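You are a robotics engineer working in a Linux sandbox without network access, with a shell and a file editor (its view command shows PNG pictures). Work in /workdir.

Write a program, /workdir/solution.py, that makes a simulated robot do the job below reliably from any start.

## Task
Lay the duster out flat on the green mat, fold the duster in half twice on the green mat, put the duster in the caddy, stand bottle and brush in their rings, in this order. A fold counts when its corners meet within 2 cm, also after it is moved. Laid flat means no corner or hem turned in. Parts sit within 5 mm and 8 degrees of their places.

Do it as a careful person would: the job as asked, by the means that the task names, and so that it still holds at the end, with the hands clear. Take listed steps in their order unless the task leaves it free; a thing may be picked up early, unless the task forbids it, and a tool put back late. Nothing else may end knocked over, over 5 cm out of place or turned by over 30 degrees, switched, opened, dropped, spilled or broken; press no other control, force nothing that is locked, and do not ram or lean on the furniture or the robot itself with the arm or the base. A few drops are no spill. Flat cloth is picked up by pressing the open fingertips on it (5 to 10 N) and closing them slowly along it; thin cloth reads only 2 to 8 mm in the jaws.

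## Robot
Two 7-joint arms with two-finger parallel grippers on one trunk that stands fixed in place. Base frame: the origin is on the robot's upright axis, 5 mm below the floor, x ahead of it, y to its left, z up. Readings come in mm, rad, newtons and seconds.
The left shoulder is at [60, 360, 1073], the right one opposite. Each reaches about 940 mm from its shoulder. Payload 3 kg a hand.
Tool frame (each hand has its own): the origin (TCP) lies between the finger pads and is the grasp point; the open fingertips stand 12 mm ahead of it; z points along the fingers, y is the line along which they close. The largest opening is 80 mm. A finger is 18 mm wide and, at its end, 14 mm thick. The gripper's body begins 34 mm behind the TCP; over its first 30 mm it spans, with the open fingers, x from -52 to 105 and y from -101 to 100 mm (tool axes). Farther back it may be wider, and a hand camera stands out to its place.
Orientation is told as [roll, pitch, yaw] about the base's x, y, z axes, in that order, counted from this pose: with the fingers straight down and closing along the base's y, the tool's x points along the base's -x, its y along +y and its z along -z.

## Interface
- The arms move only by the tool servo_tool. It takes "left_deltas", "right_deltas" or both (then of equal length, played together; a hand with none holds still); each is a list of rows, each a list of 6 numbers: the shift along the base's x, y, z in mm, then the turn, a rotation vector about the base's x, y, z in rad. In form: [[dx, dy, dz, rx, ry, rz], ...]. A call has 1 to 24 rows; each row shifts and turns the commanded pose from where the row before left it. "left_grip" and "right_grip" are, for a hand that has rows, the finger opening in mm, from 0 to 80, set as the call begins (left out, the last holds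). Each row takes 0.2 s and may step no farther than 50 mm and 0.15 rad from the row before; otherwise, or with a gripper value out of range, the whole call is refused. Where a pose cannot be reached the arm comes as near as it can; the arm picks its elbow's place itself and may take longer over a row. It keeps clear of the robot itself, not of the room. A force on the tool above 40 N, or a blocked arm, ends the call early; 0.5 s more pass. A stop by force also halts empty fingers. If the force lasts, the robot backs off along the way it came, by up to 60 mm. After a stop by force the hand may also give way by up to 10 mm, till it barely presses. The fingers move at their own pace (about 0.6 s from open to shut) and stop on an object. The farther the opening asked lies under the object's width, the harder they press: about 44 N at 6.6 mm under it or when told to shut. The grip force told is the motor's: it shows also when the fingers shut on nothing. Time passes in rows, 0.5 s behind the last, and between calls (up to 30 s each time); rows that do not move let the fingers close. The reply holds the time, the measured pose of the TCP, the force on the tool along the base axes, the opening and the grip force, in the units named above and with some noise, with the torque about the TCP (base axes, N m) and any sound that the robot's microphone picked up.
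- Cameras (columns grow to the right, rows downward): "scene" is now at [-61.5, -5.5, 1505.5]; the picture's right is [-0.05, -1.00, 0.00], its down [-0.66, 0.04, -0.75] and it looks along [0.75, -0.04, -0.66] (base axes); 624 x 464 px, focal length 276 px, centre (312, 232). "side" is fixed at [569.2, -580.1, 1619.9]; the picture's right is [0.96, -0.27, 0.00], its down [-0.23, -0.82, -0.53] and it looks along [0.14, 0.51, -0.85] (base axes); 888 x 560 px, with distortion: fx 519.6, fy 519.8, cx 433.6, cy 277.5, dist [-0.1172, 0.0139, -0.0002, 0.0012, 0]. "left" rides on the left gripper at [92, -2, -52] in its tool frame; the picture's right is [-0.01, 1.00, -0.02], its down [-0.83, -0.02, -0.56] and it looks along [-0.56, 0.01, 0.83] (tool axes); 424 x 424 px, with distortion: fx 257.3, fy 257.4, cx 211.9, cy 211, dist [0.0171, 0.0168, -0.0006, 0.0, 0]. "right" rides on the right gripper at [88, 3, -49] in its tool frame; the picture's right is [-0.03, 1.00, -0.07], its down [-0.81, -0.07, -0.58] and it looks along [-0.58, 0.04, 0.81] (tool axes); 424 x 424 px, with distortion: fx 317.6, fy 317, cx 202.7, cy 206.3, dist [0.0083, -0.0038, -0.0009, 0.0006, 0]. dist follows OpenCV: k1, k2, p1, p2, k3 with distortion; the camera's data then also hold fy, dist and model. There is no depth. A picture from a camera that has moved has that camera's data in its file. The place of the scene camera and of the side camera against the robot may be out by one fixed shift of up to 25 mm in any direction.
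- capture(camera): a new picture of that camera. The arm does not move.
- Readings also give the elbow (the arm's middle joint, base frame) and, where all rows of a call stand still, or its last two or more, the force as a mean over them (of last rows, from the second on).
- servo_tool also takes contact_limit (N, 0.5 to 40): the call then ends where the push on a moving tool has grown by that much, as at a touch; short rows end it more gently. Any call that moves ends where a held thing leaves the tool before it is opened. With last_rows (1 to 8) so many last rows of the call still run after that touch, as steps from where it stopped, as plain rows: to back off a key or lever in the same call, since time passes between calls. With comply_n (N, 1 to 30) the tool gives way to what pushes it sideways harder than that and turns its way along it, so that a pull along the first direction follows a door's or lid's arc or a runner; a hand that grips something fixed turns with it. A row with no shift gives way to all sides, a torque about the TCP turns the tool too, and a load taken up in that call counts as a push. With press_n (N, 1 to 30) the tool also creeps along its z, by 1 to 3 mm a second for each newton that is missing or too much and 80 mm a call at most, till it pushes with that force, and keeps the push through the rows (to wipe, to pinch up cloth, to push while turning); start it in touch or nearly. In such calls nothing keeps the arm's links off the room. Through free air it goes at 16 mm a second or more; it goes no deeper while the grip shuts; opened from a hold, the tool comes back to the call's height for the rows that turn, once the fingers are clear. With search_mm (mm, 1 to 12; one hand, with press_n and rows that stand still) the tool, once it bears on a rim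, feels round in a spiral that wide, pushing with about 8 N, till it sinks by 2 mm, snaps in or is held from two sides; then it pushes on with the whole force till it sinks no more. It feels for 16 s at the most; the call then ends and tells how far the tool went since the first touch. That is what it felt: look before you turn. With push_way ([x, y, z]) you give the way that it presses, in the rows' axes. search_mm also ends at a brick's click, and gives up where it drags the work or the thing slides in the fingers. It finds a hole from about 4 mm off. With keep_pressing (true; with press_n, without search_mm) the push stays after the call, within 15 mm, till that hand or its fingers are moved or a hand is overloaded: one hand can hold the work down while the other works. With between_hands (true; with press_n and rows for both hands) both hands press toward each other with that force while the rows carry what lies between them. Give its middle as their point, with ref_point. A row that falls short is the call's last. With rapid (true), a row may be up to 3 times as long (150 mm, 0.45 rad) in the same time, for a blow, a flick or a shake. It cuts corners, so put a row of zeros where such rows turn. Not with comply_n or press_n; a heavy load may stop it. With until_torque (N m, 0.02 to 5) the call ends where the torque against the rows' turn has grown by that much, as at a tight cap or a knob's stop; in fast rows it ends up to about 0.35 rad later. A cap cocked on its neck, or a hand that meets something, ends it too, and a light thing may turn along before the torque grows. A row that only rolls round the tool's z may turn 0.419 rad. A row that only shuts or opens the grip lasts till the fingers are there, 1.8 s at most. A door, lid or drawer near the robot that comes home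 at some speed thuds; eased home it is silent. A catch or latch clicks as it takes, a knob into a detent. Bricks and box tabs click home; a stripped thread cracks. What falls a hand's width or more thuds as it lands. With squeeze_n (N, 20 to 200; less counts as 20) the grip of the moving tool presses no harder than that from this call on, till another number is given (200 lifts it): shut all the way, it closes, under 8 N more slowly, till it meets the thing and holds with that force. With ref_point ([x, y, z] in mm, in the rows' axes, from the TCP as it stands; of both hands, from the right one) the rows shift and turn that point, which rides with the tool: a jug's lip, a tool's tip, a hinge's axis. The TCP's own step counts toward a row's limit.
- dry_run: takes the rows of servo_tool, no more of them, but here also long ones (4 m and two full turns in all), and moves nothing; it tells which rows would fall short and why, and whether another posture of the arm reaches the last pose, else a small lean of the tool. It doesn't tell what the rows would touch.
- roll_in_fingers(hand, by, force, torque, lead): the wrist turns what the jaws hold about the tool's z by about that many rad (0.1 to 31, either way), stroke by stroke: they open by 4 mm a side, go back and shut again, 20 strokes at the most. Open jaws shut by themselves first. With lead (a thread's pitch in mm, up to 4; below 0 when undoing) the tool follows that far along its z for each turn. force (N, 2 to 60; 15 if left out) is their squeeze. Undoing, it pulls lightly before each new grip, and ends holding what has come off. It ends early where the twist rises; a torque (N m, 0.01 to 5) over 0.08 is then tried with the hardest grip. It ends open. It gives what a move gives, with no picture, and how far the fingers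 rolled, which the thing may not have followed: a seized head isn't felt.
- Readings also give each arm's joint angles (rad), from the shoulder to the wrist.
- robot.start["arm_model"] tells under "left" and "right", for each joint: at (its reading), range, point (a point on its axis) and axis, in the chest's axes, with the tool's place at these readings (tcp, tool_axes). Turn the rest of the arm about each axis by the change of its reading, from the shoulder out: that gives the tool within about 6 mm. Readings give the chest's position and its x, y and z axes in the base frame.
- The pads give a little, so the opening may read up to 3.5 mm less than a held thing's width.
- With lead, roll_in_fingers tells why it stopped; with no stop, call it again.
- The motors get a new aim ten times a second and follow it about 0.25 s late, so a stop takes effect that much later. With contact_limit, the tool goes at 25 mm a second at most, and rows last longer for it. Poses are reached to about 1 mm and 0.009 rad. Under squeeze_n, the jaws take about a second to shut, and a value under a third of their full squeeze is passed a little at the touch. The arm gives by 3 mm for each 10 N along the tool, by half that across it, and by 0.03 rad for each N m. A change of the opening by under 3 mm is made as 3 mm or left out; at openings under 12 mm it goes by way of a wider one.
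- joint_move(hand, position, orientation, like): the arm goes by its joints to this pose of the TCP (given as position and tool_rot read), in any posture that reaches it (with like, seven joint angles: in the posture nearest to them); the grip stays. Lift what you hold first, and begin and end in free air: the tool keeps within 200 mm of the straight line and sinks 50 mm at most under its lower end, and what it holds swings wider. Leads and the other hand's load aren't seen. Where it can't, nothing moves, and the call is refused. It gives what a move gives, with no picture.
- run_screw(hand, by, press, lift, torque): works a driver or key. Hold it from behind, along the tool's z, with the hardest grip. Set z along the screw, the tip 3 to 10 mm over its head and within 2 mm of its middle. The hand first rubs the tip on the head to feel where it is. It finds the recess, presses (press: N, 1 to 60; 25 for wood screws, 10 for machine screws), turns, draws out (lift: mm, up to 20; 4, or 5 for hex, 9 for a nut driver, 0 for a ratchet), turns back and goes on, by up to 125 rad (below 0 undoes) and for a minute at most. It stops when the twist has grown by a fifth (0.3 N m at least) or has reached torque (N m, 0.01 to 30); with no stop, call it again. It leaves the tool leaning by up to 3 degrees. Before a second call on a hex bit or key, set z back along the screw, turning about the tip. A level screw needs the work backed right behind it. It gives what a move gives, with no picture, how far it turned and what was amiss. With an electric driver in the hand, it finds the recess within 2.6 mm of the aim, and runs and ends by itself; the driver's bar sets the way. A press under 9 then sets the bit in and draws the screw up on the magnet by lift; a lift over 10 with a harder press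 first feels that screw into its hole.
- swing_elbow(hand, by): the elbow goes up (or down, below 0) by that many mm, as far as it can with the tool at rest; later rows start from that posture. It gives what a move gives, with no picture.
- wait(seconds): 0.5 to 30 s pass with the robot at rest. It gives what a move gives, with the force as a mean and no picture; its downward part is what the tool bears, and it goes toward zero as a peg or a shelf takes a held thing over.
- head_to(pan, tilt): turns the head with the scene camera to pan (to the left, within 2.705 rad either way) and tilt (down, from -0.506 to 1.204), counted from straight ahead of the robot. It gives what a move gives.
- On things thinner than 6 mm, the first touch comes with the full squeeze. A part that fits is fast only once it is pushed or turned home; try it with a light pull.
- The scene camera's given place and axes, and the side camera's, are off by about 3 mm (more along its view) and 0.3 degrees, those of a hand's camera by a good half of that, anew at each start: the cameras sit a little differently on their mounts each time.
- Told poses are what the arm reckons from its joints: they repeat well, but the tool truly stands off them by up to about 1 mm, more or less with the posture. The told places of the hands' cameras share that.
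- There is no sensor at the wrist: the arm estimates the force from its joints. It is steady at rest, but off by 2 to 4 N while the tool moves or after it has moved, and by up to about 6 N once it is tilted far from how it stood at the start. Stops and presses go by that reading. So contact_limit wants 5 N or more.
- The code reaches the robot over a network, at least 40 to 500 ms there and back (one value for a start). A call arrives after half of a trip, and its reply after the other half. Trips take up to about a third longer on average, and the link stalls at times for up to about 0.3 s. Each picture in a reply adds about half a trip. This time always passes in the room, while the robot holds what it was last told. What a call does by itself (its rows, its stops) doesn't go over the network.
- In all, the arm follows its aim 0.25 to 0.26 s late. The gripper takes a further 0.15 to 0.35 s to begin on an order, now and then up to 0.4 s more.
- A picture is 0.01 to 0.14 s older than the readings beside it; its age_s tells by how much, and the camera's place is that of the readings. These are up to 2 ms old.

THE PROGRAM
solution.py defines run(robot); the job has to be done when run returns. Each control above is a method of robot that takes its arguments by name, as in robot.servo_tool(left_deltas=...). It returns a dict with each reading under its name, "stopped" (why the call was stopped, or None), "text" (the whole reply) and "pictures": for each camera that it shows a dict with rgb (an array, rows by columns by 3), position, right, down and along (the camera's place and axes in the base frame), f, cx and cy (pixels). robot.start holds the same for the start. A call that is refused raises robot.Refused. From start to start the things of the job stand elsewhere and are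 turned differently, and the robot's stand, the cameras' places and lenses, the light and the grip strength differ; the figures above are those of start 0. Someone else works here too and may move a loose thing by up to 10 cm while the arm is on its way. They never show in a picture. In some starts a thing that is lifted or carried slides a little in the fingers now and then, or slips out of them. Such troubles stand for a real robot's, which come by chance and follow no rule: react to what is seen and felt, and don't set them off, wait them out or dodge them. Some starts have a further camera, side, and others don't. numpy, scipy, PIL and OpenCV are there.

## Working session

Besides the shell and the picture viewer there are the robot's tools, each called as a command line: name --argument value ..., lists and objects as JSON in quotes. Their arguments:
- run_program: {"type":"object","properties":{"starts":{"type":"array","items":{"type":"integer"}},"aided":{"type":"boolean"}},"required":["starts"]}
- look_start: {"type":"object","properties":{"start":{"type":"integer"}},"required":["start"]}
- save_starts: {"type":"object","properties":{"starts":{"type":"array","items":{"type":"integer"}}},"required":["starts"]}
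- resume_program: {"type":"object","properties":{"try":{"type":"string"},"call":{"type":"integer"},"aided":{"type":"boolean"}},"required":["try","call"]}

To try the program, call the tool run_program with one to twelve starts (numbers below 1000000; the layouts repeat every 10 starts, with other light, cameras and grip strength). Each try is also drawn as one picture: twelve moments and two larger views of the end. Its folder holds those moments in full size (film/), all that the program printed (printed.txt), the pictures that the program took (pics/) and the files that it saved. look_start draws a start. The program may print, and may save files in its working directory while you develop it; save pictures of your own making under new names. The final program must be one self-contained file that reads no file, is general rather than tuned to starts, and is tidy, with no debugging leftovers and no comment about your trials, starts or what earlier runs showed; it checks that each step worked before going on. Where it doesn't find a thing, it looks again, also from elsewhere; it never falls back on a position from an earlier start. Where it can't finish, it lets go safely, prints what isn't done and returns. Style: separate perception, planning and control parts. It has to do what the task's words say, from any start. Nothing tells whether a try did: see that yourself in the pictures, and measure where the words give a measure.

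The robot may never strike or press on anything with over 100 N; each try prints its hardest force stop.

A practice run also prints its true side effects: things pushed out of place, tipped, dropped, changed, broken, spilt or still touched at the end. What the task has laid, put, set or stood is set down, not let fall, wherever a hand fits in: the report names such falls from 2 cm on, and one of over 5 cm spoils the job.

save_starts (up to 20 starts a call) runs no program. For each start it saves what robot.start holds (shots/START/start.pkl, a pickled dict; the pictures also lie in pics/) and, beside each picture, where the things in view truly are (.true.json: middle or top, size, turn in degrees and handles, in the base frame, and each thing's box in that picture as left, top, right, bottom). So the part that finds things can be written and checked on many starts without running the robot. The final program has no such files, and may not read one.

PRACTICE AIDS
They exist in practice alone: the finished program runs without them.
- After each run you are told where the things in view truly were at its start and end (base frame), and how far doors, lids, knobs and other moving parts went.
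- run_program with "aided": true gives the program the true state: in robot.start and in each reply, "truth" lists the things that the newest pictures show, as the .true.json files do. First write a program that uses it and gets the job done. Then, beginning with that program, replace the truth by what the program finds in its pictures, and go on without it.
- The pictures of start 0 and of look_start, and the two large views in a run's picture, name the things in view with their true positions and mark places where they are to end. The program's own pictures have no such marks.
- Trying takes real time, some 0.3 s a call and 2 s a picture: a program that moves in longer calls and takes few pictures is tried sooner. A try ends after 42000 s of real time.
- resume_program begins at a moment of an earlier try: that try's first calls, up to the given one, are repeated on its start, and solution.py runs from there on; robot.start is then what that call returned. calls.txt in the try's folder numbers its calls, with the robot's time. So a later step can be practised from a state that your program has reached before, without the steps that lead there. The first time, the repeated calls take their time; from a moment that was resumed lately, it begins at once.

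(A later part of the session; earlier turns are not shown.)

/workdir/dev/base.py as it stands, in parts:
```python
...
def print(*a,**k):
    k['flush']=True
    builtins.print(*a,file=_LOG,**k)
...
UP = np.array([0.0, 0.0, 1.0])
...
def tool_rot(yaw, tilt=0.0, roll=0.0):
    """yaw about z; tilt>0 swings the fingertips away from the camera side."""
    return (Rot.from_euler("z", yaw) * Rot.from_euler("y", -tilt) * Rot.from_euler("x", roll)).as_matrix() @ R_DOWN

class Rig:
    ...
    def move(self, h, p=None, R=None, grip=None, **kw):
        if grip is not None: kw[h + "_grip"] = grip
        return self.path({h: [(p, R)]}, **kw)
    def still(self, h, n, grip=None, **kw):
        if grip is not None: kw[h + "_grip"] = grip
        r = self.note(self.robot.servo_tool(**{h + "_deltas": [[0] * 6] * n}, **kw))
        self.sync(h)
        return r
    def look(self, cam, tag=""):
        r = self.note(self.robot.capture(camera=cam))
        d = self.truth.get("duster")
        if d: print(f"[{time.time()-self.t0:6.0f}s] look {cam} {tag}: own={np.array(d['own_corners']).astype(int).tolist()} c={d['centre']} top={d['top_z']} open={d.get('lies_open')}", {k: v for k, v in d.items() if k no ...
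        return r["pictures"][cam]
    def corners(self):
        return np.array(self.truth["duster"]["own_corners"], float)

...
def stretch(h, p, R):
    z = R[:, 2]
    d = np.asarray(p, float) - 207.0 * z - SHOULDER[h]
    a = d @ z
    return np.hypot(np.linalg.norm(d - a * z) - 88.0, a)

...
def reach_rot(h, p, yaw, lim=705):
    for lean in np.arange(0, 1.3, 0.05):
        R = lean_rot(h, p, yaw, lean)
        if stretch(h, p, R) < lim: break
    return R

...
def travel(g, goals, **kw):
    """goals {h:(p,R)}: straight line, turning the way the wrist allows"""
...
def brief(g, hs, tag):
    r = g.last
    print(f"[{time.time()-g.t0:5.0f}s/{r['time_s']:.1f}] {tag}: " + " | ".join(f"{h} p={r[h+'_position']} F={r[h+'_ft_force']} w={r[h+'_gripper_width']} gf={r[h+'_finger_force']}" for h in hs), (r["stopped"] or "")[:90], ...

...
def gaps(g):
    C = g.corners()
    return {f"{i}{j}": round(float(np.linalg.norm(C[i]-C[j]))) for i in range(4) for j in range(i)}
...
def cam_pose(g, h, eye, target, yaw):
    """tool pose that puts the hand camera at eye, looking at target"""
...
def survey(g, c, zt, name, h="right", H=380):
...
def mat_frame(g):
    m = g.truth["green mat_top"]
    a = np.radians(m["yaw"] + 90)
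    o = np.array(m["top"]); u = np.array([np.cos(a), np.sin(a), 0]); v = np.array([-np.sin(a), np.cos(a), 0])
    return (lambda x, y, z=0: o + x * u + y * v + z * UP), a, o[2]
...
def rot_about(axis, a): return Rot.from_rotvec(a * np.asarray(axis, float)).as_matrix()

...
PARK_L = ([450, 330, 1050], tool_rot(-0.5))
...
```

View /workdir/tmp/a.png

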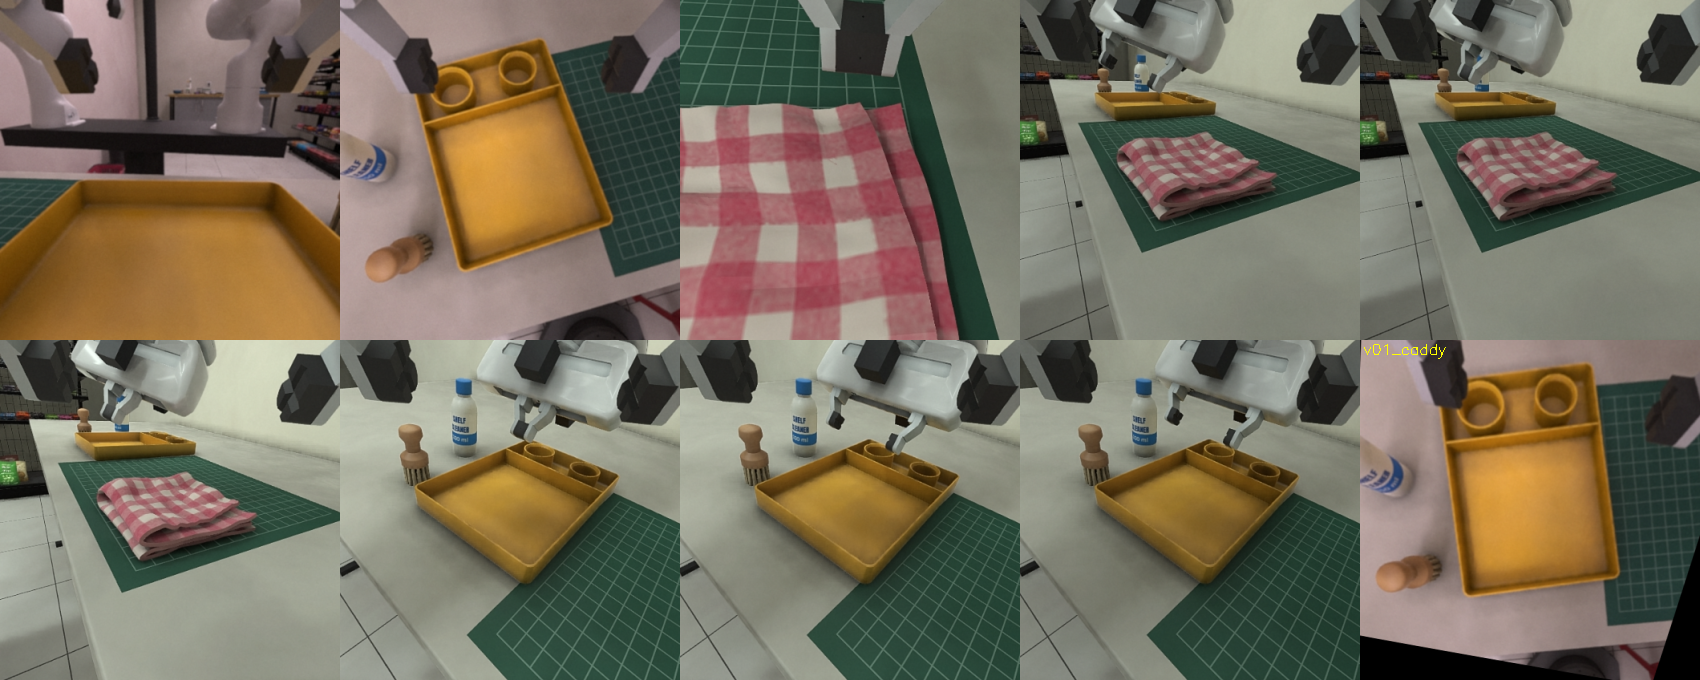

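```bash
cd /workdir; ls; ls dev runs | head -80; cat dev/base.py
```

```text
dev
pics
runs
shots
solution.py
start0
tmp
dev:
base.py
e1.py
e2.py
e3.py
e4.py
e5.py
e6.py
e7.py
e8.py
m2.py
mont.py

runs:
002_start0
003_start0
003_start1
003_start2
003_start4
003_start6
003_start8
004_start8
005_start8
006_start1
006_start10
006_start11
006_start12
006_start17
006_start18
006_start2
006_start21
006_start22
006_start6
006_start7
006_start8
007_start0
007_start1
007_start11
007_start12
007_start17
007_start18
007_start2
007_start5
007_start6
007_start7
007_start8
007_start9
008_start18
009_start18
010_start18
import time, pickle, json
import numpy as np
import cv2
from scipy.spatial.transform import Rotation as Rot

import builtins
_LOG=open('log.txt','w')
def print(*a,**k):
    k['flush']=True
    builtins.print(*a,file=_LOG,**k)
R_DOWN = np.diag([-1.0, 1.0, -1.0])
UP = np.array([0.0, 0.0, 1.0])
HANDS = ("left", "right")
np.set_printoptions(precision=1, suppress=True, linewidth=200)

def unit(v):
    v = np.asarray(v, float)
    return v / max(np.linalg.norm(v), 1e-9)

def tool_rot(yaw, tilt=0.0, roll=0.0):
    """yaw about z; tilt>0 swings the fingertips away from the camera side."""
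    return (Rot.from_euler("z", yaw) * Rot.from_euler("y", -tilt) * Rot.from_euler("x", roll)).as_matrix() @ R_DOWN

class Rig:
    def __init__(self, robot):
        self.robot = robot
        self.last = robot.start
        self.pose = {}
        self.t0 = time.time()
        self.truth = {}
        self.n = 0
        self.note(robot.start)
        for h in HANDS:
            self.sync(h)
    def note(self, r):
        if "left_position" in r:
            self.last = r
        tr = r.get("truth")
        if tr:
            if isinstance(tr, dict):
                tr = tr.get("things", tr)
            for t in tr:
                self.truth[t["name"] + ("_top" if "top" in t else "")] = t
        return r
    def measured(self, h):
        return np.array(self.last[h + "_position"], float), Rot.from_euler("xyz", self.last[h + "_tool_rot"]).as_matrix() @ R_DOWN
    def sync(self, h):
        self.pose[h] = self.measured(h)
    def state(self, h, tag=""):
        r = self.last
        print(f"[{time.time()-self.t0:6.0f}s real, {r['time_s']:.1f}s] {tag} {h} p={r[h+'_position']} cmd={self.pose[h][0]} rot={r[h+'_tool_rot']} F={r[h+'_ft_force']} w={r[h+'_gripper_width']} gf={r[h+'_finger_force']} q={r[h+'_joint angles']} stop={r['stopped']} pics={list(r.get('pictures',{}))}", flush=True)
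    def path(self, ways, step=40.0, turn=0.14, **kw):
        """ways: {hand: [(p,R),...]}"""
        rows = {h: [] for h in ways}
        cur = {h: self.pose[h] for h in ways}
        for k in range(len(next(iter(ways.values())))):
            d = {}
            n = 1
            for h in ways:
                p, R = ways[h][k]
                p = cur[h][0] if p is None else np.asarray(p, float)
                R = cur[h][1] if R is None else R
                d[h] = np.r_[p - cur[h][0], Rot.from_matrix(R @ cur[h][1].T).as_rotvec()]
                n = max(n, int(np.ceil(np.linalg.norm(d[h][:3]) / step)), int(np.ceil(np.linalg.norm(d[h][3:]) / turn)))
                cur[h] = (p, R)
            for h in ways:
                rows[h] += [(d[h] / n).tolist()] * n
        n = len(next(iter(rows.values())))
        for i in range(0, n, 24):
            r = self.note(self.robot.servo_tool(**{h + "_deltas": rows[h][i:i + 24] for h in ways}, **kw))
            if r["stopped"]:
                for h in ways: self.sync(h)
                return r
        for h in ways:
            self.pose[h] = cur[h]
            e = np.linalg.norm(self.measured(h)[0] - cur[h][0])
            if e > 7:
                print("   short", h, cur[h][0], self.measured(h)[0], [l for l in r["text"].split("\n") if not l.startswith(("left_","right_","chest","head","time"))])
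            if e > 2.5: self.sync(h)
        return r
    def move(self, h, p=None, R=None, grip=None, **kw):
        if grip is not None: kw[h + "_grip"] = grip
        return self.path({h: [(p, R)]}, **kw)
    def still(self, h, n, grip=None, **kw):
        if grip is not None: kw[h + "_grip"] = grip
        r = self.note(self.robot.servo_tool(**{h + "_deltas": [[0] * 6] * n}, **kw))
        self.sync(h)
        return r
    def look(self, cam, tag=""):
        r = self.note(self.robot.capture(camera=cam))
        d = self.truth.get("duster")
        if d: print(f"[{time.time()-self.t0:6.0f}s] look {cam} {tag}: own={np.array(d['own_corners']).astype(int).tolist()} c={d['centre']} top={d['top_z']} open={d.get('lies_open')}", {k: v for k, v in d.items() if k not in ('name','own_corners','centre','top_z','lies_open','corners','box')}, flush=True)
        return r["pictures"][cam]
    def corners(self):
        return np.array(self.truth["duster"]["own_corners"], float)

SHOULDER = {"left": np.array([60.0, 360.0, 1073.0]), "right": np.array([60.0, -360.0, 1073.0])}

def stretch(h, p, R):
    z = R[:, 2]
    d = np.asarray(p, float) - 207.0 * z - SHOULDER[h]
    a = d @ z
    return np.hypot(np.linalg.norm(d - a * z) - 88.0, a)

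def bearing(h, p):
    d = np.asarray(p, float)[:2] - SHOULDER[h][:2]
    return np.arctan2(d[1], d[0])

def lean_rot(h, p, yaw, lean):
    b = bearing(h, p)
    return Rot.from_rotvec(-lean * np.array([-np.sin(b), np.cos(b), 0])).as_matrix() @ tool_rot(yaw)

def reach_rot(h, p, yaw, lim=705):
    for lean in np.arange(0, 1.3, 0.05):
        R = lean_rot(h, p, yaw, lean)
        if stretch(h, p, R) < lim: break
    return R

def fit_yaw(h, p, yaw):
    """the same yaw, wrapped into the wrist's range"""
    mid = bearing(h, p) + (0.785 if h == "right" else -0.785)
    return (yaw - mid + np.pi) % (2 * np.pi) - np.pi + mid

def yaw_of(h, p, R):
    z = R[:, 2]
    ax = np.cross(z, -UP)
    S = Rot.from_rotvec(unit(ax) * np.arctan2(np.linalg.norm(ax), -z[2])).as_matrix() @ R
    return fit_yaw(h, p, np.arctan2(-S[1, 0], -S[0, 0]))

def travel(g, goals, **kw):
    """goals {h:(p,R)}: straight line, turning the way the wrist allows"""
    ways = {}
    for h, (p, R) in goals.items():
        p0, R0 = g.pose[h]
        p = np.asarray(p, float)
        y0, y1 = yaw_of(h, p0, R0), yaw_of(h, p, R)
        l0 = Rot.from_matrix(R0 @ tool_rot(y0).T).as_rotvec(); l1 = Rot.from_matrix(R @ tool_rot(y1).T).as_rotvec()
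        ways[h] = [(p0 + (p - p0) * t, Rot.from_rotvec(l0 + (l1 - l0) * t).as_matrix() @ tool_rot(y0 + (y1 - y0) * t)) for t in (1/3, 2/3, 1)]
    return g.path(ways, **kw)

def both_still(g, hs, n, grip=None, **kw):
    for h in hs:
        kw[h + "_deltas"] = [[0] * 6] * n
        if grip is not None: kw[h + "_grip"] = grip
    r = g.note(g.robot.servo_tool(**kw))
    for h in hs: g.sync(h)
    return r

def brief(g, hs, tag):
    r = g.last
    print(f"[{time.time()-g.t0:5.0f}s/{r['time_s']:.1f}] {tag}: " + " | ".join(f"{h} p={r[h+'_position']} F={r[h+'_ft_force']} w={r[h+'_gripper_width']} gf={r[h+'_finger_force']}" for h in hs), (r["stopped"] or "")[:90], flush=True)

def ang(v): return np.arctan2(v[1], v[0])
def near_yaw(h, p, yaw, pref=0.0):
    b = bearing(h, p) + pref
    return (yaw - b + np.pi / 2) % np.pi - np.pi / 2 + b
def gaps(g):
    C = g.corners()
    return {f"{i}{j}": round(float(np.linalg.norm(C[i]-C[j]))) for i in range(4) for j in range(i)}
def pinch(g, goals, zt, opening=40, slow=True, hover=90):
    hs = list(goals)
    travel(g, {h: ([p[0], p[1], zt + hover], R) for h, (p, R) in goals.items()}, **{h + "_grip": opening for h in hs})
    g.path({h: [([p[0], p[1], zt + 28], R)] for h, (p, R) in goals.items()})
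    g.path({h: [([p[0], p[1], zt + 5], R)] for h, (p, R) in goals.items()}, step=4, contact_limit=6)
    both_still(g, hs, 3, press_n=7); brief(g, hs, "pressed")
    if slow: both_still(g, hs, 2, grip=0, press_n=7)
    else: both_still(g, hs, 2, grip=0)
    brief(g, hs, "shut")

def cam_pose(g, h, eye, target, yaw):
    """tool pose that puts the hand camera at eye, looking at target"""
    pic = g.robot.start["pictures"].get(h) if h not in g.__dict__.setdefault("mount", {}) else None
    if h not in g.mount:
        pic = g.look(h)
        p, R = g.measured(h)
        g.mount[h] = (R.T @ (pic["position"] - p), R.T @ pic["along"])
    off, al = g.mount[h]
    R = tool_rot(yaw)
    a, b = R @ al, unit(np.asarray(target, float) - eye)
    ax = np.cross(a, b)
    R = Rot.from_rotvec(unit(ax) * np.arctan2(np.linalg.norm(ax), a @ b)).as_matrix() @ R
    return np.asarray(eye, float) - R @ off, R

def project(pic, P):
    d = np.asarray(P, float) - np.asarray(pic["position"])
    z = np.maximum(d @ np.asarray(pic["along"]), 1e-3)
    x, y = d @ np.asarray(pic["right"]) / z, d @ np.asarray(pic["down"]) / z
    k1, k2, p1, p2, k3 = pic.get("dist", np.zeros(5))
    r2 = np.minimum(x * x + y * y, 3.0)
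    s = 1 + r2 * (k1 + r2 * (k2 + r2 * k3))
    u = x * s + 2 * p1 * x * y + p2 * (r2 + 2 * x * x)
    v = y * s + p1 * (r2 + 2 * y * y) + 2 * p2 * x * y
    return np.stack([pic["f"] * u + pic["cx"], pic.get("fy", pic["f"]) * v + pic["cy"]], -1)

def ortho(pic, c, z, half=240, res=1.0):
    t = np.arange(half, -half, -res)
    P = np.stack(np.broadcast_arrays(c[0] + t[:, None], c[1] + t[None, :], z), -1)
    uv = project(pic, P).astype(np.float32)
    return cv2.remap(np.ascontiguousarray(pic["rgb"]), uv[..., 0], uv[..., 1], cv2.INTER_LINEAR)

def survey(g, c, zt, name, h="right", H=380):
    c = np.array([c[0], c[1], zt])
    b = bearing(h, c)
    for back in range(0, 400, 10):
        p, R = cam_pose(g, h, c + [-back * np.cos(b), -back * np.sin(b), H], c, b)
        if stretch(h, p, R) < 700: break
    travel(g, {h: (p, R)}, **{h + "_grip": 80})
    pic = g.look(h, name)
    im = ortho(pic, c, zt + 4)[..., ::-1].copy()
    for i, q in enumerate(g.corners()):
        e = np.asarray(pic["position"]); q = e + (q - e) * (zt + 4 - e[2]) / (q[2] - e[2])
        uv = (int(240 - (q[1] - c[1])), int(240 - (q[0] - c[0])))
        cv2.circle(im, uv, 4, (255, 255, 0), 1); cv2.putText(im, str(i), (uv[0] + 5, uv[1]), 0, 0.5, (255, 255, 0))
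    g.n += 1
    cv2.imwrite(f"v{g.n:02d}_{name}.png", im)
    return pic

def mat_frame(g):
    m = g.truth["green mat_top"]
    a = np.radians(m["yaw"] + 90)
    o = np.array(m["top"]); u = np.array([np.cos(a), np.sin(a), 0]); v = np.array([-np.sin(a), np.cos(a), 0])
    return (lambda x, y, z=0: o + x * u + y * v + z * UP), a, o[2]
def sq_pose(C):
    c = C.mean(0)
    z = sum(np.exp(4j * (ang(q - c) - np.pi / 4)) for q in C)
    return c, np.angle(z) / 4

def slide(g, h, p, y, q, dy, zt, press=5):
    travel(g, {h: ([p[0], p[1], zt + 60], reach_rot(h, p, y))}, **{h + "_grip": 80})
    g.move(h, [p[0], p[1], zt + 28])
    g.move(h, [p[0], p[1], zt + 5], step=4, contact_limit=5)
    g.still(h, 2, press_n=press); brief(g, [h], "pressed")
    z = g.pose[h][0][2]
    g.move(h, [q[0], q[1], z], reach_rot(h, q, y + dy), step=10, turn=0.05, press_n=press); brief(g, [h], "slid")
    g.move(h, [q[0], q[1], zt + 70])


def rot_about(axis, a): return Rot.from_rotvec(a * np.asarray(axis, float)).as_matrix()

def hand_points():
    def box(xs, ys, zs): return np.array(np.meshgrid(xs, ys, zs)).reshape(3, -1).T
    t = np.linspace(0, 2 * np.pi, 12, endpoint=False)
    wrist = np.vstack([np.c_[r * np.cos(t), r * np.sin(t), np.full(12, z)] for z, r in ((-110, 46), (-160, 50), (-210, 56), (-280, 56))])
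    return np.vstack([box([-22, 0, 22], np.linspace(-101, 101, 11), [-36]), box([-32, 32], np.linspace(-101, 101, 5), [-70, -95]),
                      box([-52], [-30, 0, 30], [-50, -90]), box([75, 106], [-18, 18], [-34, -68]), wrist])
HP = hand_points()

def clearance(g, p, R):
    P = p + HP @ R.T
    cd = g.truth["caddy"]; a = np.radians(cd["yaw"]); zt = cd["foot_top_z"][0]
    d = P - np.array(cd["centre"])
    q = np.c_[np.abs(d @ [np.cos(a), np.sin(a), 0]) - 105, np.abs(d @ [-np.sin(a), np.cos(a), 0]) - 145, d[:, 2] - 20]
    return min(q.max(1).min(), (P[:, 2] - zt).min())

def rng_of(g):
    return np.random.default_rng(int(10 * g.robot.start["pictures"]["scene"]["f"] + 10000 * g.robot.start["pictures"]["left"]["f"]))

PARK_L = ([450, 330, 1050], tool_rot(-0.5))
def release(g, hs, opening=40, up=80):
    both_still(g, hs, 2, grip=opening)
    g.path({h: [(g.pose[h][0] + [0, 0, up], None)] for h in hs}, step=25)

def to_flat(g, rng):
    M, a, zt = mat_frame(g)
    c = np.array(g.truth["duster"]["centre"])
    travel(g, {"left": PARK_L})
    survey(g, c, zt, "heap")
    C = g.corners()
    d = unit((c - C[2]) * [1, 1, 0])
    p = C[2] + 10 * d
    y = near_yaw("right", p, ang(d), -0.6)
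    pinch(g, {"right": (p, reach_rot("right", p, y))}, zt)
    hz = rng.choice([30, 60, 100]); tx = rng.choice([-90, -30, 30])
    print("DRAG", hz, tx)
    g.move("right", g.pose["right"][0] + [0, 20, hz - 15], step=20)
    q = M(tx, 150, hz)
    travel(g, {"right": (q, reach_rot("right", q, a - 1.2))}, step=25)
    q = M(tx, 160, 22)
    g.move("right", q, step=20)
    release(g, ["right"])
    survey(g, M(0, 0), zt, "dragged")
    if g.truth["duster"]["lies_open"] < 0.85: return False
    for k in range(3):
        c, th = sq_pose(g.corners())
        dth = (a - th + np.pi / 4) % (np.pi / 2) - np.pi / 4
        e = (M(-18, -35) - c) * [1, 1, 0]
        print("slide err", e, round(dth, 3))
        if np.linalg.norm(e) < 12 and abs(dth) < 0.05: break
        slide(g, "right", c, 0.4 - dth / 2, c + e * 1.1, dth * 1.1, zt)
        g.look("scene")
    survey(g, M(0, 0), zt, "slid")
    return True

def fold1(g, skew, pitch0, pitch1, hz, short, inset):
    M, a, zt = mat_frame(g)
    C = g.corners(); c, th = sq_pose(C)
    u = np.array([np.cos(th), np.sin(th), 0]); v = np.array([-np.sin(th), np.cos(th), 0])
    def pick(su, sv): return int(np.argmax((C - c) @ (su * u + sv * v)))
    near = {"left": pick(-1, 1), "right": pick(-1, -1)}; far = {"left": pick(1, 1), "right": pick(1, -1)}
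    goals = {}; R0 = {}
    for h, s in (("left", 1), ("right", -1)):
        k = skew / 0.785
        p = C[near[h]] + inset * (0.5 + 0.2 * k) * u - s * inset * (1 - 0.3 * k) * v; p[2] = zt
        R0[h] = tool_rot(th + np.pi - s * skew)
        R = rot_about(v, -pitch0) @ R0[h]
        p = p - 12 * R[:, 2] * [1, 1, 0]
        goals[h] = (p, R)
        print("clear", h, clearance(g, p + 15 * UP, R))
    travel(g, {"right": (goals["right"][0] + [0, 0, 120], goals["right"][1])}, turn=0.149)
    pinch(g, goals, zt, opening=36)
    def at(x, z, pitch):
        o = {}
        for h in HANDS:
            p = goals[h][0] + x * u + z * UP
            for pt in np.arange(pitch, 1.0, 0.03):
                R = rot_about(v, -pt) @ R0[h]
                if stretch(h, p, R) < 708: break
            o[h] = (p, R)
        return o
    def go(*pts, step=20):
        pts = [at(*p) for p in pts]
        g.path({h: [w[h] for w in pts] for h in HANDS}, step=step)
    go((0, 40, pitch0), (-140, 50, pitch0)); brief(g, HANDS, "back")
    g.look("scene"); C = g.corners()
    X = np.mean([(C[far[h]] - goals[h][0]) @ u for h in HANDS])
    go((X - 230, 110, (pitch0 + pitch1) / 2), (X - 160, 145, pitch1), (X - 100, 125, pitch1), (X - short, hz, pitch1)); brief(g, HANDS, "over"); g.look("left"); g.look("right")
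    release(g, HANDS, 36, 70)
    travel(g, {"left": PARK_L})
    survey(g, M(-60, 0), zt, "fold1")
    C = g.corners()
    print("FOLD1", dict(skew=skew, p0=pitch0, p1=pitch1, hz=hz, short=short, inset=inset), [np.array([(C[near[h]] - C[far[h]]) @ w for w in (u, v, UP)]).round().tolist() for h in HANDS], g.truth["duster"]["lies_open"])

def tip_pose(tip, R):
    """TCP such that the lowest bit of the shut fingertips is at tip"""
    z = R[:, 2]
    drop = 9 * abs(R[2, 0]) + 14 * abs(R[2, 1])
    return np.asarray(tip, float) - 12 * z + drop * UP

def best_yaw(g, h, pts, dyaws, cands=None):
    best = None
    b = bearing(h, pts[0]); s = 1 if h == "right" else -1
    for y in (b + s * np.arange(-1.6, 3.3, 0.2) if cands is None else cands):
        y = fit_yaw(h, pts[0], y)
        if any(not -1.9 < s * (y + d - bearing(h, p)) < 3.5 for p, d in zip(pts, dyaws)): continue
        cl = min(clearance(g, tip_pose(p, R), R) for p, d in zip(pts, dyaws) for R in [reach_rot(h, p + 12 * UP, y + d)])
        sc = min(cl, 14) - 1.5 * abs(y - b)
        if best is None or sc > best[0]: best = (sc, y, cl)
    return best[1], best[2]

def slide2(g, P, c, e, dth, zt, press=5, spread=4):
    ts = np.linspace(0, 1, 6)
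    out = unit(P["left"] - P["right"])
    pts = {h: [c + t * e + rot_about(UP, t * dth) @ (P[h] - c + s * t * spread * out) for t in ts] for h, s in (("left", 1), ("right", -1))}
    W = {}
    for h in HANDS:
        for p in pts[h]: p[2] = zt + 4
        y, cl = best_yaw(g, h, pts[h], ts * dth); print("yaw", h, round(y, 2), "clear", round(cl))
        W[h] = [(tip_pose(p, R), R) for p, t in zip(pts[h], ts) for R in [reach_rot(h, p + 12 * UP, y + t * dth)]]
    travel(g, {"right": (W["right"][0][0] + 70 * UP, W["right"][0][1])}, right_grip=0)
    travel(g, {h: (W[h][0][0] + 70 * UP, W[h][0][1]) for h in HANDS}, left_grip=0)
    g.path({h: [(W[h][0][0] + 10 * UP, None)] for h in HANDS})
    g.path({h: [(W[h][0][0] - 8 * UP, None)] for h in HANDS}, step=4, contact_limit=5)
    both_still(g, HANDS, 2, press_n=press, push_way=[0, 0, -1]); brief(g, HANDS, "pressed")
    g.path({h: [(p + (g.pose[h][0] - W[h][0][0]) * UP, R) for p, R in W[h][1:]] for h in HANDS}, step=12, turn=0.07, press_n=press, push_way=[0, 0, -1]); brief(g, HANDS, "slid")
    g.path({h: [(g.pose[h][0] + 70 * UP, None)] for h in HANDS})

def align(g, tx=-18, ty=-35):
    M, a, zt = mat_frame(g)
    for k in range(3):
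        C = g.corners()
        c, th = sq_pose(C)
        dth = (a - th + 0.5) % (np.pi / 2) - 0.5
        e = (M(tx, ty) - c) * [1, 1, 0]
        print("slide err", e[:2], round(dth, 3), g.truth["duster"]["lies_open"])
        if np.linalg.norm(e) < 12 and abs(dth) < 0.05: break
        Rz = rot_about(UP, a - dth)
        slide2(g, {"left": c + Rz @ [-90, 110, 0], "right": c + Rz @ [50, -120, 0]}, c, e * 1.1, dth * 1.1, zt)
        g.look("scene")
    travel(g, {"left": PARK_L})
    survey(g, M(0, 0), zt, "slid")

def drag_corner(g, i, q, hz=26, step=25):
    M, a, zt = mat_frame(g)
    C = g.corners(); c = np.array(g.truth["duster"]["centre"])
    d = unit((c - C[i]) * [1, 1, 0])
    p = C[i] + 10 * d; p[2] = zt + 4
    q = np.array([q[0], q[1], zt + 4])
    dy = (ang(p - q) - ang(d) + np.pi) % (2 * np.pi) - np.pi
    ts = np.linspace(0, 1, 6)
    pts = [p + t * (q - p) for t in ts]; dys = np.minimum(1, ts * 2.5) * dy
    y, cl = best_yaw(g, "right", pts, dys, [ang(d), ang(d) + np.pi])
    pinch(g, {"right": (p, reach_rot("right", p, y))}, zt)
    g.move("right", [p[0], p[1], zt + hz])
    g.path({"right": [(w + (hz - 4) * UP, reach_rot("right", w, y + e)) for w, e in zip(pts[1:], dys[1:])]}, step=step)
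    release(g, ["right"])
def fold2(g, back=70, pitch1=1.4, hz=75, short=55, opening=36, inset=8):
    M, a, zt = mat_frame(g)
    C = g.corners()
    o = np.argsort(C[:, 1]); A = C[o[2:]].mean(0); B = C[o[:2]].mean(0)
    v = unit((A - B) * [1, 1, 0]); u = np.cross(v, UP); L = np.linalg.norm((A - B)[:2])
    ue = rot_about(UP, -0.14) @ u
    p = A - back * ue - inset * v; p[2] = zt
    y = ang(-v)
    R0 = tool_rot(y)
    pinch(g, {"right": (p, R0)}, zt, opening=opening)
    g.state("right"); g.look("right")
    def go(*pts, step=20):
        g.path({"right": [(p - x * v + z * UP, rot_about(u, t) @ R0) for x, z, t in pts]}, step=step); brief(g, ["right"], "go")
    go((5, 50, 0.15), (40, 110, 0.6)); g.look("right"); g.look("left")
    go((130, 150, min(1.2, pitch1))); g.look("right"); g.look("left")
    go((200, 125, pitch1), (L - short, hz, pitch1)); g.look("right"); g.look("left")
    g.still("right", 2, grip=36); g.look("left")
    g.move("right", g.pose["right"][0] + [0, 0, 60] - 20 * v)
    survey(g, M(-60, 0), zt, "fold2"); print(gaps(g)); g.look("left")
```

```bash
cd /workdir/dev; for f in e6.py e7.py e8.py; do echo "#### $f"; cat $f; done; cat mont.py m2.py
```

```text
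#### e6.py
def run(robot):
    g = Rig(robot); rng = rng_of(g)
    M, a, zt = mat_frame(g)
    travel(g, {"left": PARK_L})
    survey(g, np.array(g.truth["duster"]["centre"]), zt, "heap")
    i = int(rng.choice([2, 3, 3])); tx = int(rng.choice([-90, -20]))
    print("DRAG", i, tx)
    drag_corner(g, i, M(tx, 160))
    survey(g, M(0, 0), zt, "dragged")
    if g.truth["duster"]["lies_open"] < 0.85: return
    align(g)
    skew = float(rng.choice([0, 0.785]))
    p0 = 0.7 if skew == 0 else 0.0
    hz = float(rng.choice([45, 70]))
    fold1(g, skew, p0, -0.35, hz, 40 + (hz - 30) * 0.3, 12)
#### e7.py
def fold2(g, back=70, pitch1=1.4, hz=75, short=55, opening=36, inset=8):
    M, a, zt = mat_frame(g)
    C = g.corners()
    o = np.argsort(C[:, 1]); A = C[o[2:]].mean(0); B = C[o[:2]].mean(0)
    v = unit((A - B) * [1, 1, 0]); u = np.cross(v, UP); L = np.linalg.norm((A - B)[:2])
    ue = rot_about(UP, -0.14) @ u
    p = A - back * ue - inset * v; p[2] = zt
    y = ang(-v)
    R0 = tool_rot(y)
    pinch(g, {"right": (p, R0)}, zt, opening=opening)
    g.state("right"); g.look("right")
    def go(*pts, step=20):
        g.path({"right": [(p - x * v + z * UP, rot_about(u, t) @ R0) for x, z, t in pts]}, step=step); brief(g, ["right"], "go")
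    go((5, 50, 0.15), (40, 110, 0.6)); g.look("right"); g.look("left")
    go((130, 150, min(1.2, pitch1))); g.look("right"); g.look("left")
    go((200, 125, pitch1), (L - short, hz, pitch1)); g.look("right"); g.look("left")
    g.still("right", 2, grip=36); g.look("left")
    g.move("right", g.pose["right"][0] + [0, 0, 60] - 20 * v)
    survey(g, M(-60, 0), zt, "fold2"); print(gaps(g)); g.look("left")

def run(robot):
    g = Rig(robot)
    g.look("scene")
    M, a, zt = mat_frame(g)
    travel(g, {"left": cam_pose(g, "left", M(-420, 120, 170), M(-100, -70, 50), -0.4)})
    fold2(g, opening=56, inset=14, short=45)
#### e8.py
def carry(g, h, dyaw, off=(0, 0), opening=80, press=8, obs="right"):
    M, a, zt = mat_frame(g)
    c = np.array(g.truth["duster"]["centre"]); c[2] = zt
    bay = g.truth["caddy_top"]; b = np.array(bay["top"]); ab = np.radians(bay["yaw"] + 90)
    th = a + 0.03
    c = c + rot_about(UP, th) @ [*off, 0]; b = b + rot_about(UP, ab) @ [*off, 0]
    for t in np.arange(0, 0.7, 0.05):
        R0, R1 = tool_rot(th + dyaw, t), tool_rot(ab + dyaw, t)
        if stretch(h, c + 25 * UP, R0) < 708 and stretch(h, b + 25 * UP, R1) < 708: break
    print("tilt", t)
    travel(g, {h: (c + 100 * UP, R0)}, **{h + "_grip": opening})
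    g.move(h, c + 50 * UP); g.move(h, c + 10 * UP, step=4, contact_limit=6)
    g.still(h, 3, press_n=press); brief(g, [h], "pressed"); g.look(obs)
    g.still(h, 2, press_n=press, grip=0); brief(g, [h], "shut"); g.look(obs)
    hz = g.pose[h][0][2] - zt
    g.move(h, c + 130 * UP, step=20); brief(g, [h], "up"); g.look(obs)
    g.move(h, b + 130 * UP, R1, step=25); brief(g, [h], "over")
    travel(g, {obs: cam_pose(g, obs, b + [-230, -200, 230], b, 0.8)})
    g.move(h, b + (hz + 3) * UP, step=15); brief(g, [h], "down"); g.look(obs)
    g.still(h, 3, grip=80); g.look(obs)
    g.move(h, b + 130 * UP, step=20); g.look(obs)
    print(gaps(g))
    survey(g, b, zt + 15, "caddy", h=h, H=300)

def run(robot):
    g = Rig(robot)
    g.look("scene")
    M, a, zt = mat_frame(g)
    C = g.corners(); c = np.array(g.truth["duster"]["centre"])
    p = C[1] + 10 * unit((c - C[1]) * [1, 1, 0]); p[2] = zt
    travel(g, {"right": (p + 70 * UP, tool_rot(0))}, right_grip=0)
    g.move("right", p + 10 * UP, step=4, contact_limit=6)
    g.still("right", 10, press_n=10); brief(g, ["right"], "pat"); g.look("left")
    g.move("right", p + 80 * UP); g.look("left"); print(gaps(g))
    travel(g, {"left": PARK_L})
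    travel(g, {"right": cam_pose(g, "right", c + [-130, -260, 130], c, 1.1)}, right_grip=80)
    carry(g, "left", np.pi)
import sys,glob,cv2,numpy as np
def mont(files,out,cols=4,w=450,label=True):
    ims=[]
    for f in files:
        im=cv2.imread(f) if isinstance(f,str) else f
        s=w/im.shape[1]
        im=cv2.resize(im,None,fx=s,fy=s,interpolation=cv2.INTER_AREA if s<1 else cv2.INTER_CUBIC)
        if label and isinstance(f,str): cv2.putText(im,f.split('/')[-1][:-4],(3,14),0,0.5,(0,255,255),1)
        ims.append(im)
    rows=[]
    for i in range(0,len(ims),cols):
        r=ims[i:i+cols]; h=max(x.shape[0] for x in r)
        row=np.zeros((h,w*cols,3),np.uint8)
        for k,x in enumerate(r): row[:x.shape[0],k*w:k*w+min(w,x.shape[1])]=x[:,:w]
        rows.append(row)
    cv2.imwrite(out,np.vstack(rows))
if __name__=='__main__':
    mont(sys.argv[4:],sys.argv[1],int(sys.argv[2]),int(sys.argv[3]))
import sys,glob,cv2
sys.path.insert(0,'/workdir/dev')
from mont import mont
d=sys.argv[1]; nl=int(sys.argv[2]); nr=int(sys.argv[3])
fl=lambda c,n:[cv2.imread(f)[::-1,::-1].copy() for f in sorted(glob.glob(d+f'/pics/*{c}.png'))[-n:]] if n else []
mont(fl('left',nl)+fl('right',nr)+sorted(glob.glob(d+'/v*.png')),'/workdir/tmp/a.png',5,340)
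```

View /workdir/start0/pics/000_scene.png

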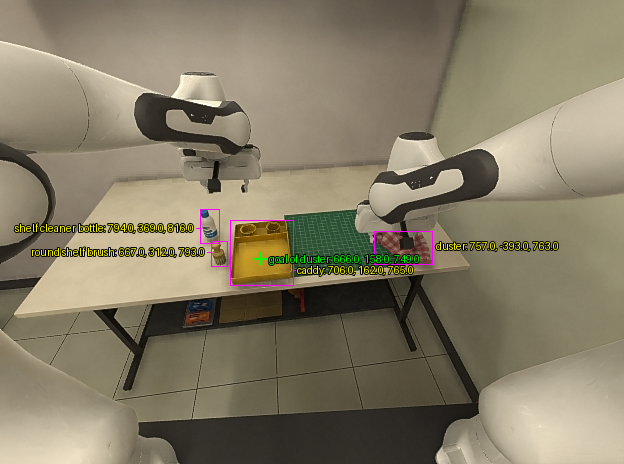

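```bash
cd /workdir/dev; cat > e9.py <<'EOF'
def carry(g, h, dyaw, off=(0, 0), opening=80, press=8, obs="right"):
    M, a, zt = mat_frame(g)
    c = np.array(g.truth["duster"]["centre"]); c[2] = zt
    bay = g.truth["caddy_top"]; b = np.array(bay["top"]); ab = np.radians(bay["yaw"] + 90)
    th = a + 0.03
    c = c + rot_about(UP, th) @ [*off, 0]; b = b + rot_about(UP, ab) @ [*off, 0]
    R0 = reach_rot(h, c + 25 * UP, th + dyaw); R1 = reach_rot(h, b + 25 * UP, ab + dyaw)
    print("R0", R0[:, 2], "R1", R1[:, 2], c, b)
    travel(g, {h: (c + 100 * UP, R0)}, **{h + "_grip": opening})
    g.move(h, c + 55 * UP); g.move(h, c + 10 * UP, step=4, contact_limit=6)
    g.still(h, 3, press_n=press); brief(g, [h], "pressed"); g.look(obs)
    g.still(h, 2, press_n=press, grip=0); brief(g, [h], "shut"); g.look(obs)
    hz = g.pose[h][0][2] - zt
    g.move(h, c + 130 * UP, step=20); brief(g, [h], "up"); g.look(obs)
    travel(g, {obs: cam_pose(g, obs, b + [-300, 200, 230], b, -0.6)})
    g.move(h, b + 130 * UP, R1, step=25); brief(g, [h], "over"); g.look(obs)
    g.move(h, b + (hz + 3) * UP, step=15); brief(g, [h], "down"); g.look(obs)
    g.still(h, 3, grip=80); g.look(obs)
    g.move(h, b + 130 * UP, step=20); g.look(obs)
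    print(gaps(g))
    travel(g, {h: ([500, -300, 1000], tool_rot(0))})
    survey(g, b, zt + 15, "caddy", h=obs, H=300)

def run(robot):
    g = Rig(robot)
    g.look("scene")
    M, a, zt = mat_frame(g)
    C = g.corners(); c = np.array(g.truth["duster"]["centre"])
    travel(g, {"left": PARK_L})
    travel(g, {"right": cam_pose(g, "right", c + [-130, -260, 130], c, 1.1)}, right_grip=80)
    h, obs = "left", "right"
    c[2] = zt
    bay = g.truth["caddy_top"]; b = np.array(bay["top"]); ab = np.radians(bay["yaw"] + 90)
    th = a + 0.03; dyaw = np.pi; opening = 80; press = 8
    for t in np.arange(0, 0.7, 0.05):
        R0, R1 = tool_rot(th + dyaw, -t), tool_rot(ab + dyaw, -t)
        if stretch(h, c + 25 * UP, R0) < 708 and stretch(h, b + 25 * UP, R1) < 708: break
    print("tilt", t)
    travel(g, {h: (c + 100 * UP, R0)}, **{h + "_grip": opening})
    g.move(h, c + 55 * UP); g.move(h, c + 10 * UP, step=4, contact_limit=6)
    g.still(h, 3, press_n=press, push_way=[0,0,-1]); brief(g, [h], "pressed"); g.look(obs)
    g.still(h, 2, press_n=press, grip=0, push_way=[0,0,-1]); brief(g, [h], "shut"); g.look(obs)
    hz = g.pose[h][0][2] - zt
    g.move(h, c + 130 * UP, step=20); brief(g, [h], "up"); g.look(obs)
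    g.move(h, b + 130 * UP, R1, step=25); brief(g, [h], "over")
    travel(g, {obs: cam_pose(g, obs, b + [-230, -200, 230], b, 0.8)}); g.look(obs)
    g.move(h, b + (hz + 3) * UP, step=15); brief(g, [h], "down"); g.look(obs)
    g.still(h, 3, grip=80); g.look(obs)
    g.move(h, b + 130 * UP, step=20); g.look(obs)
    print(gaps(g))
    survey(g, b, zt + 15, "caddy", h=h, H=300)
EOF
cat base.py e9.py > ../solution.py
```

```text
(no output)
```

resume_program --try "009_start18" --call 70 --aided true

```text
start 18: the program ran to its end; ended at 161 s after 25 calls; force stops 0; side effects: none; picture: runs/011_start18/film.png
truly, at the start (base frame, mm): duster middle [813.0, -329.0, 762.0], its own corners [[803.0, -354.0, 745.0], [920.0, -368.0, 745.0], [783.0, -219.0, 746.0], [662.0, -387.0, 747.0]], 35% lying open; green mat top [752.0, -72.0, 742.0], turned -85.0 degrees; caddy top [723.0, 235.0, 746.0], turned -83.0 degrees; caddy middle [763.0, 240.0, 762.0], turned -83.0 degrees; shelf cleaner bottle middle [771.0, 434.0, 813.0], turned -61.0 degrees; round shelf brush middle [642.0, 387.0, 790.0], turned -78.0 degrees
truly, at the end (base frame, mm): duster middle [728.0, 225.0, 770.0], its own corners [[797.0, 232.0, 750.0], [800.0, 174.0, 786.0], [808.0, 180.0, 750.0], [794.0, 198.0, 749.0]], 19% lying open; green mat top [752.0, -72.0, 742.0], turned -85.0 degrees; caddy top [723.0, 235.0, 746.0], turned -83.0 degrees; caddy middle [763.0, 240.0, 762.0], turned -83.0 degrees; shelf cleaner bottle middle [771.0, 434.0, 813.0], turned -61.0 degrees; round shelf brush middle [642.0, 387.0, 790.0], turned -78.0 degrees
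truly, parts that move: shelf light switch turns from -7 (shut) to 7 (open) degrees: 7 at the start, 7 to 7 on the way, 7 at the end; ceiling light switch turns from -7 (shut) to 7 (open) degrees: 7 at the start, 7 to 7 on the way, 7 at the end
```

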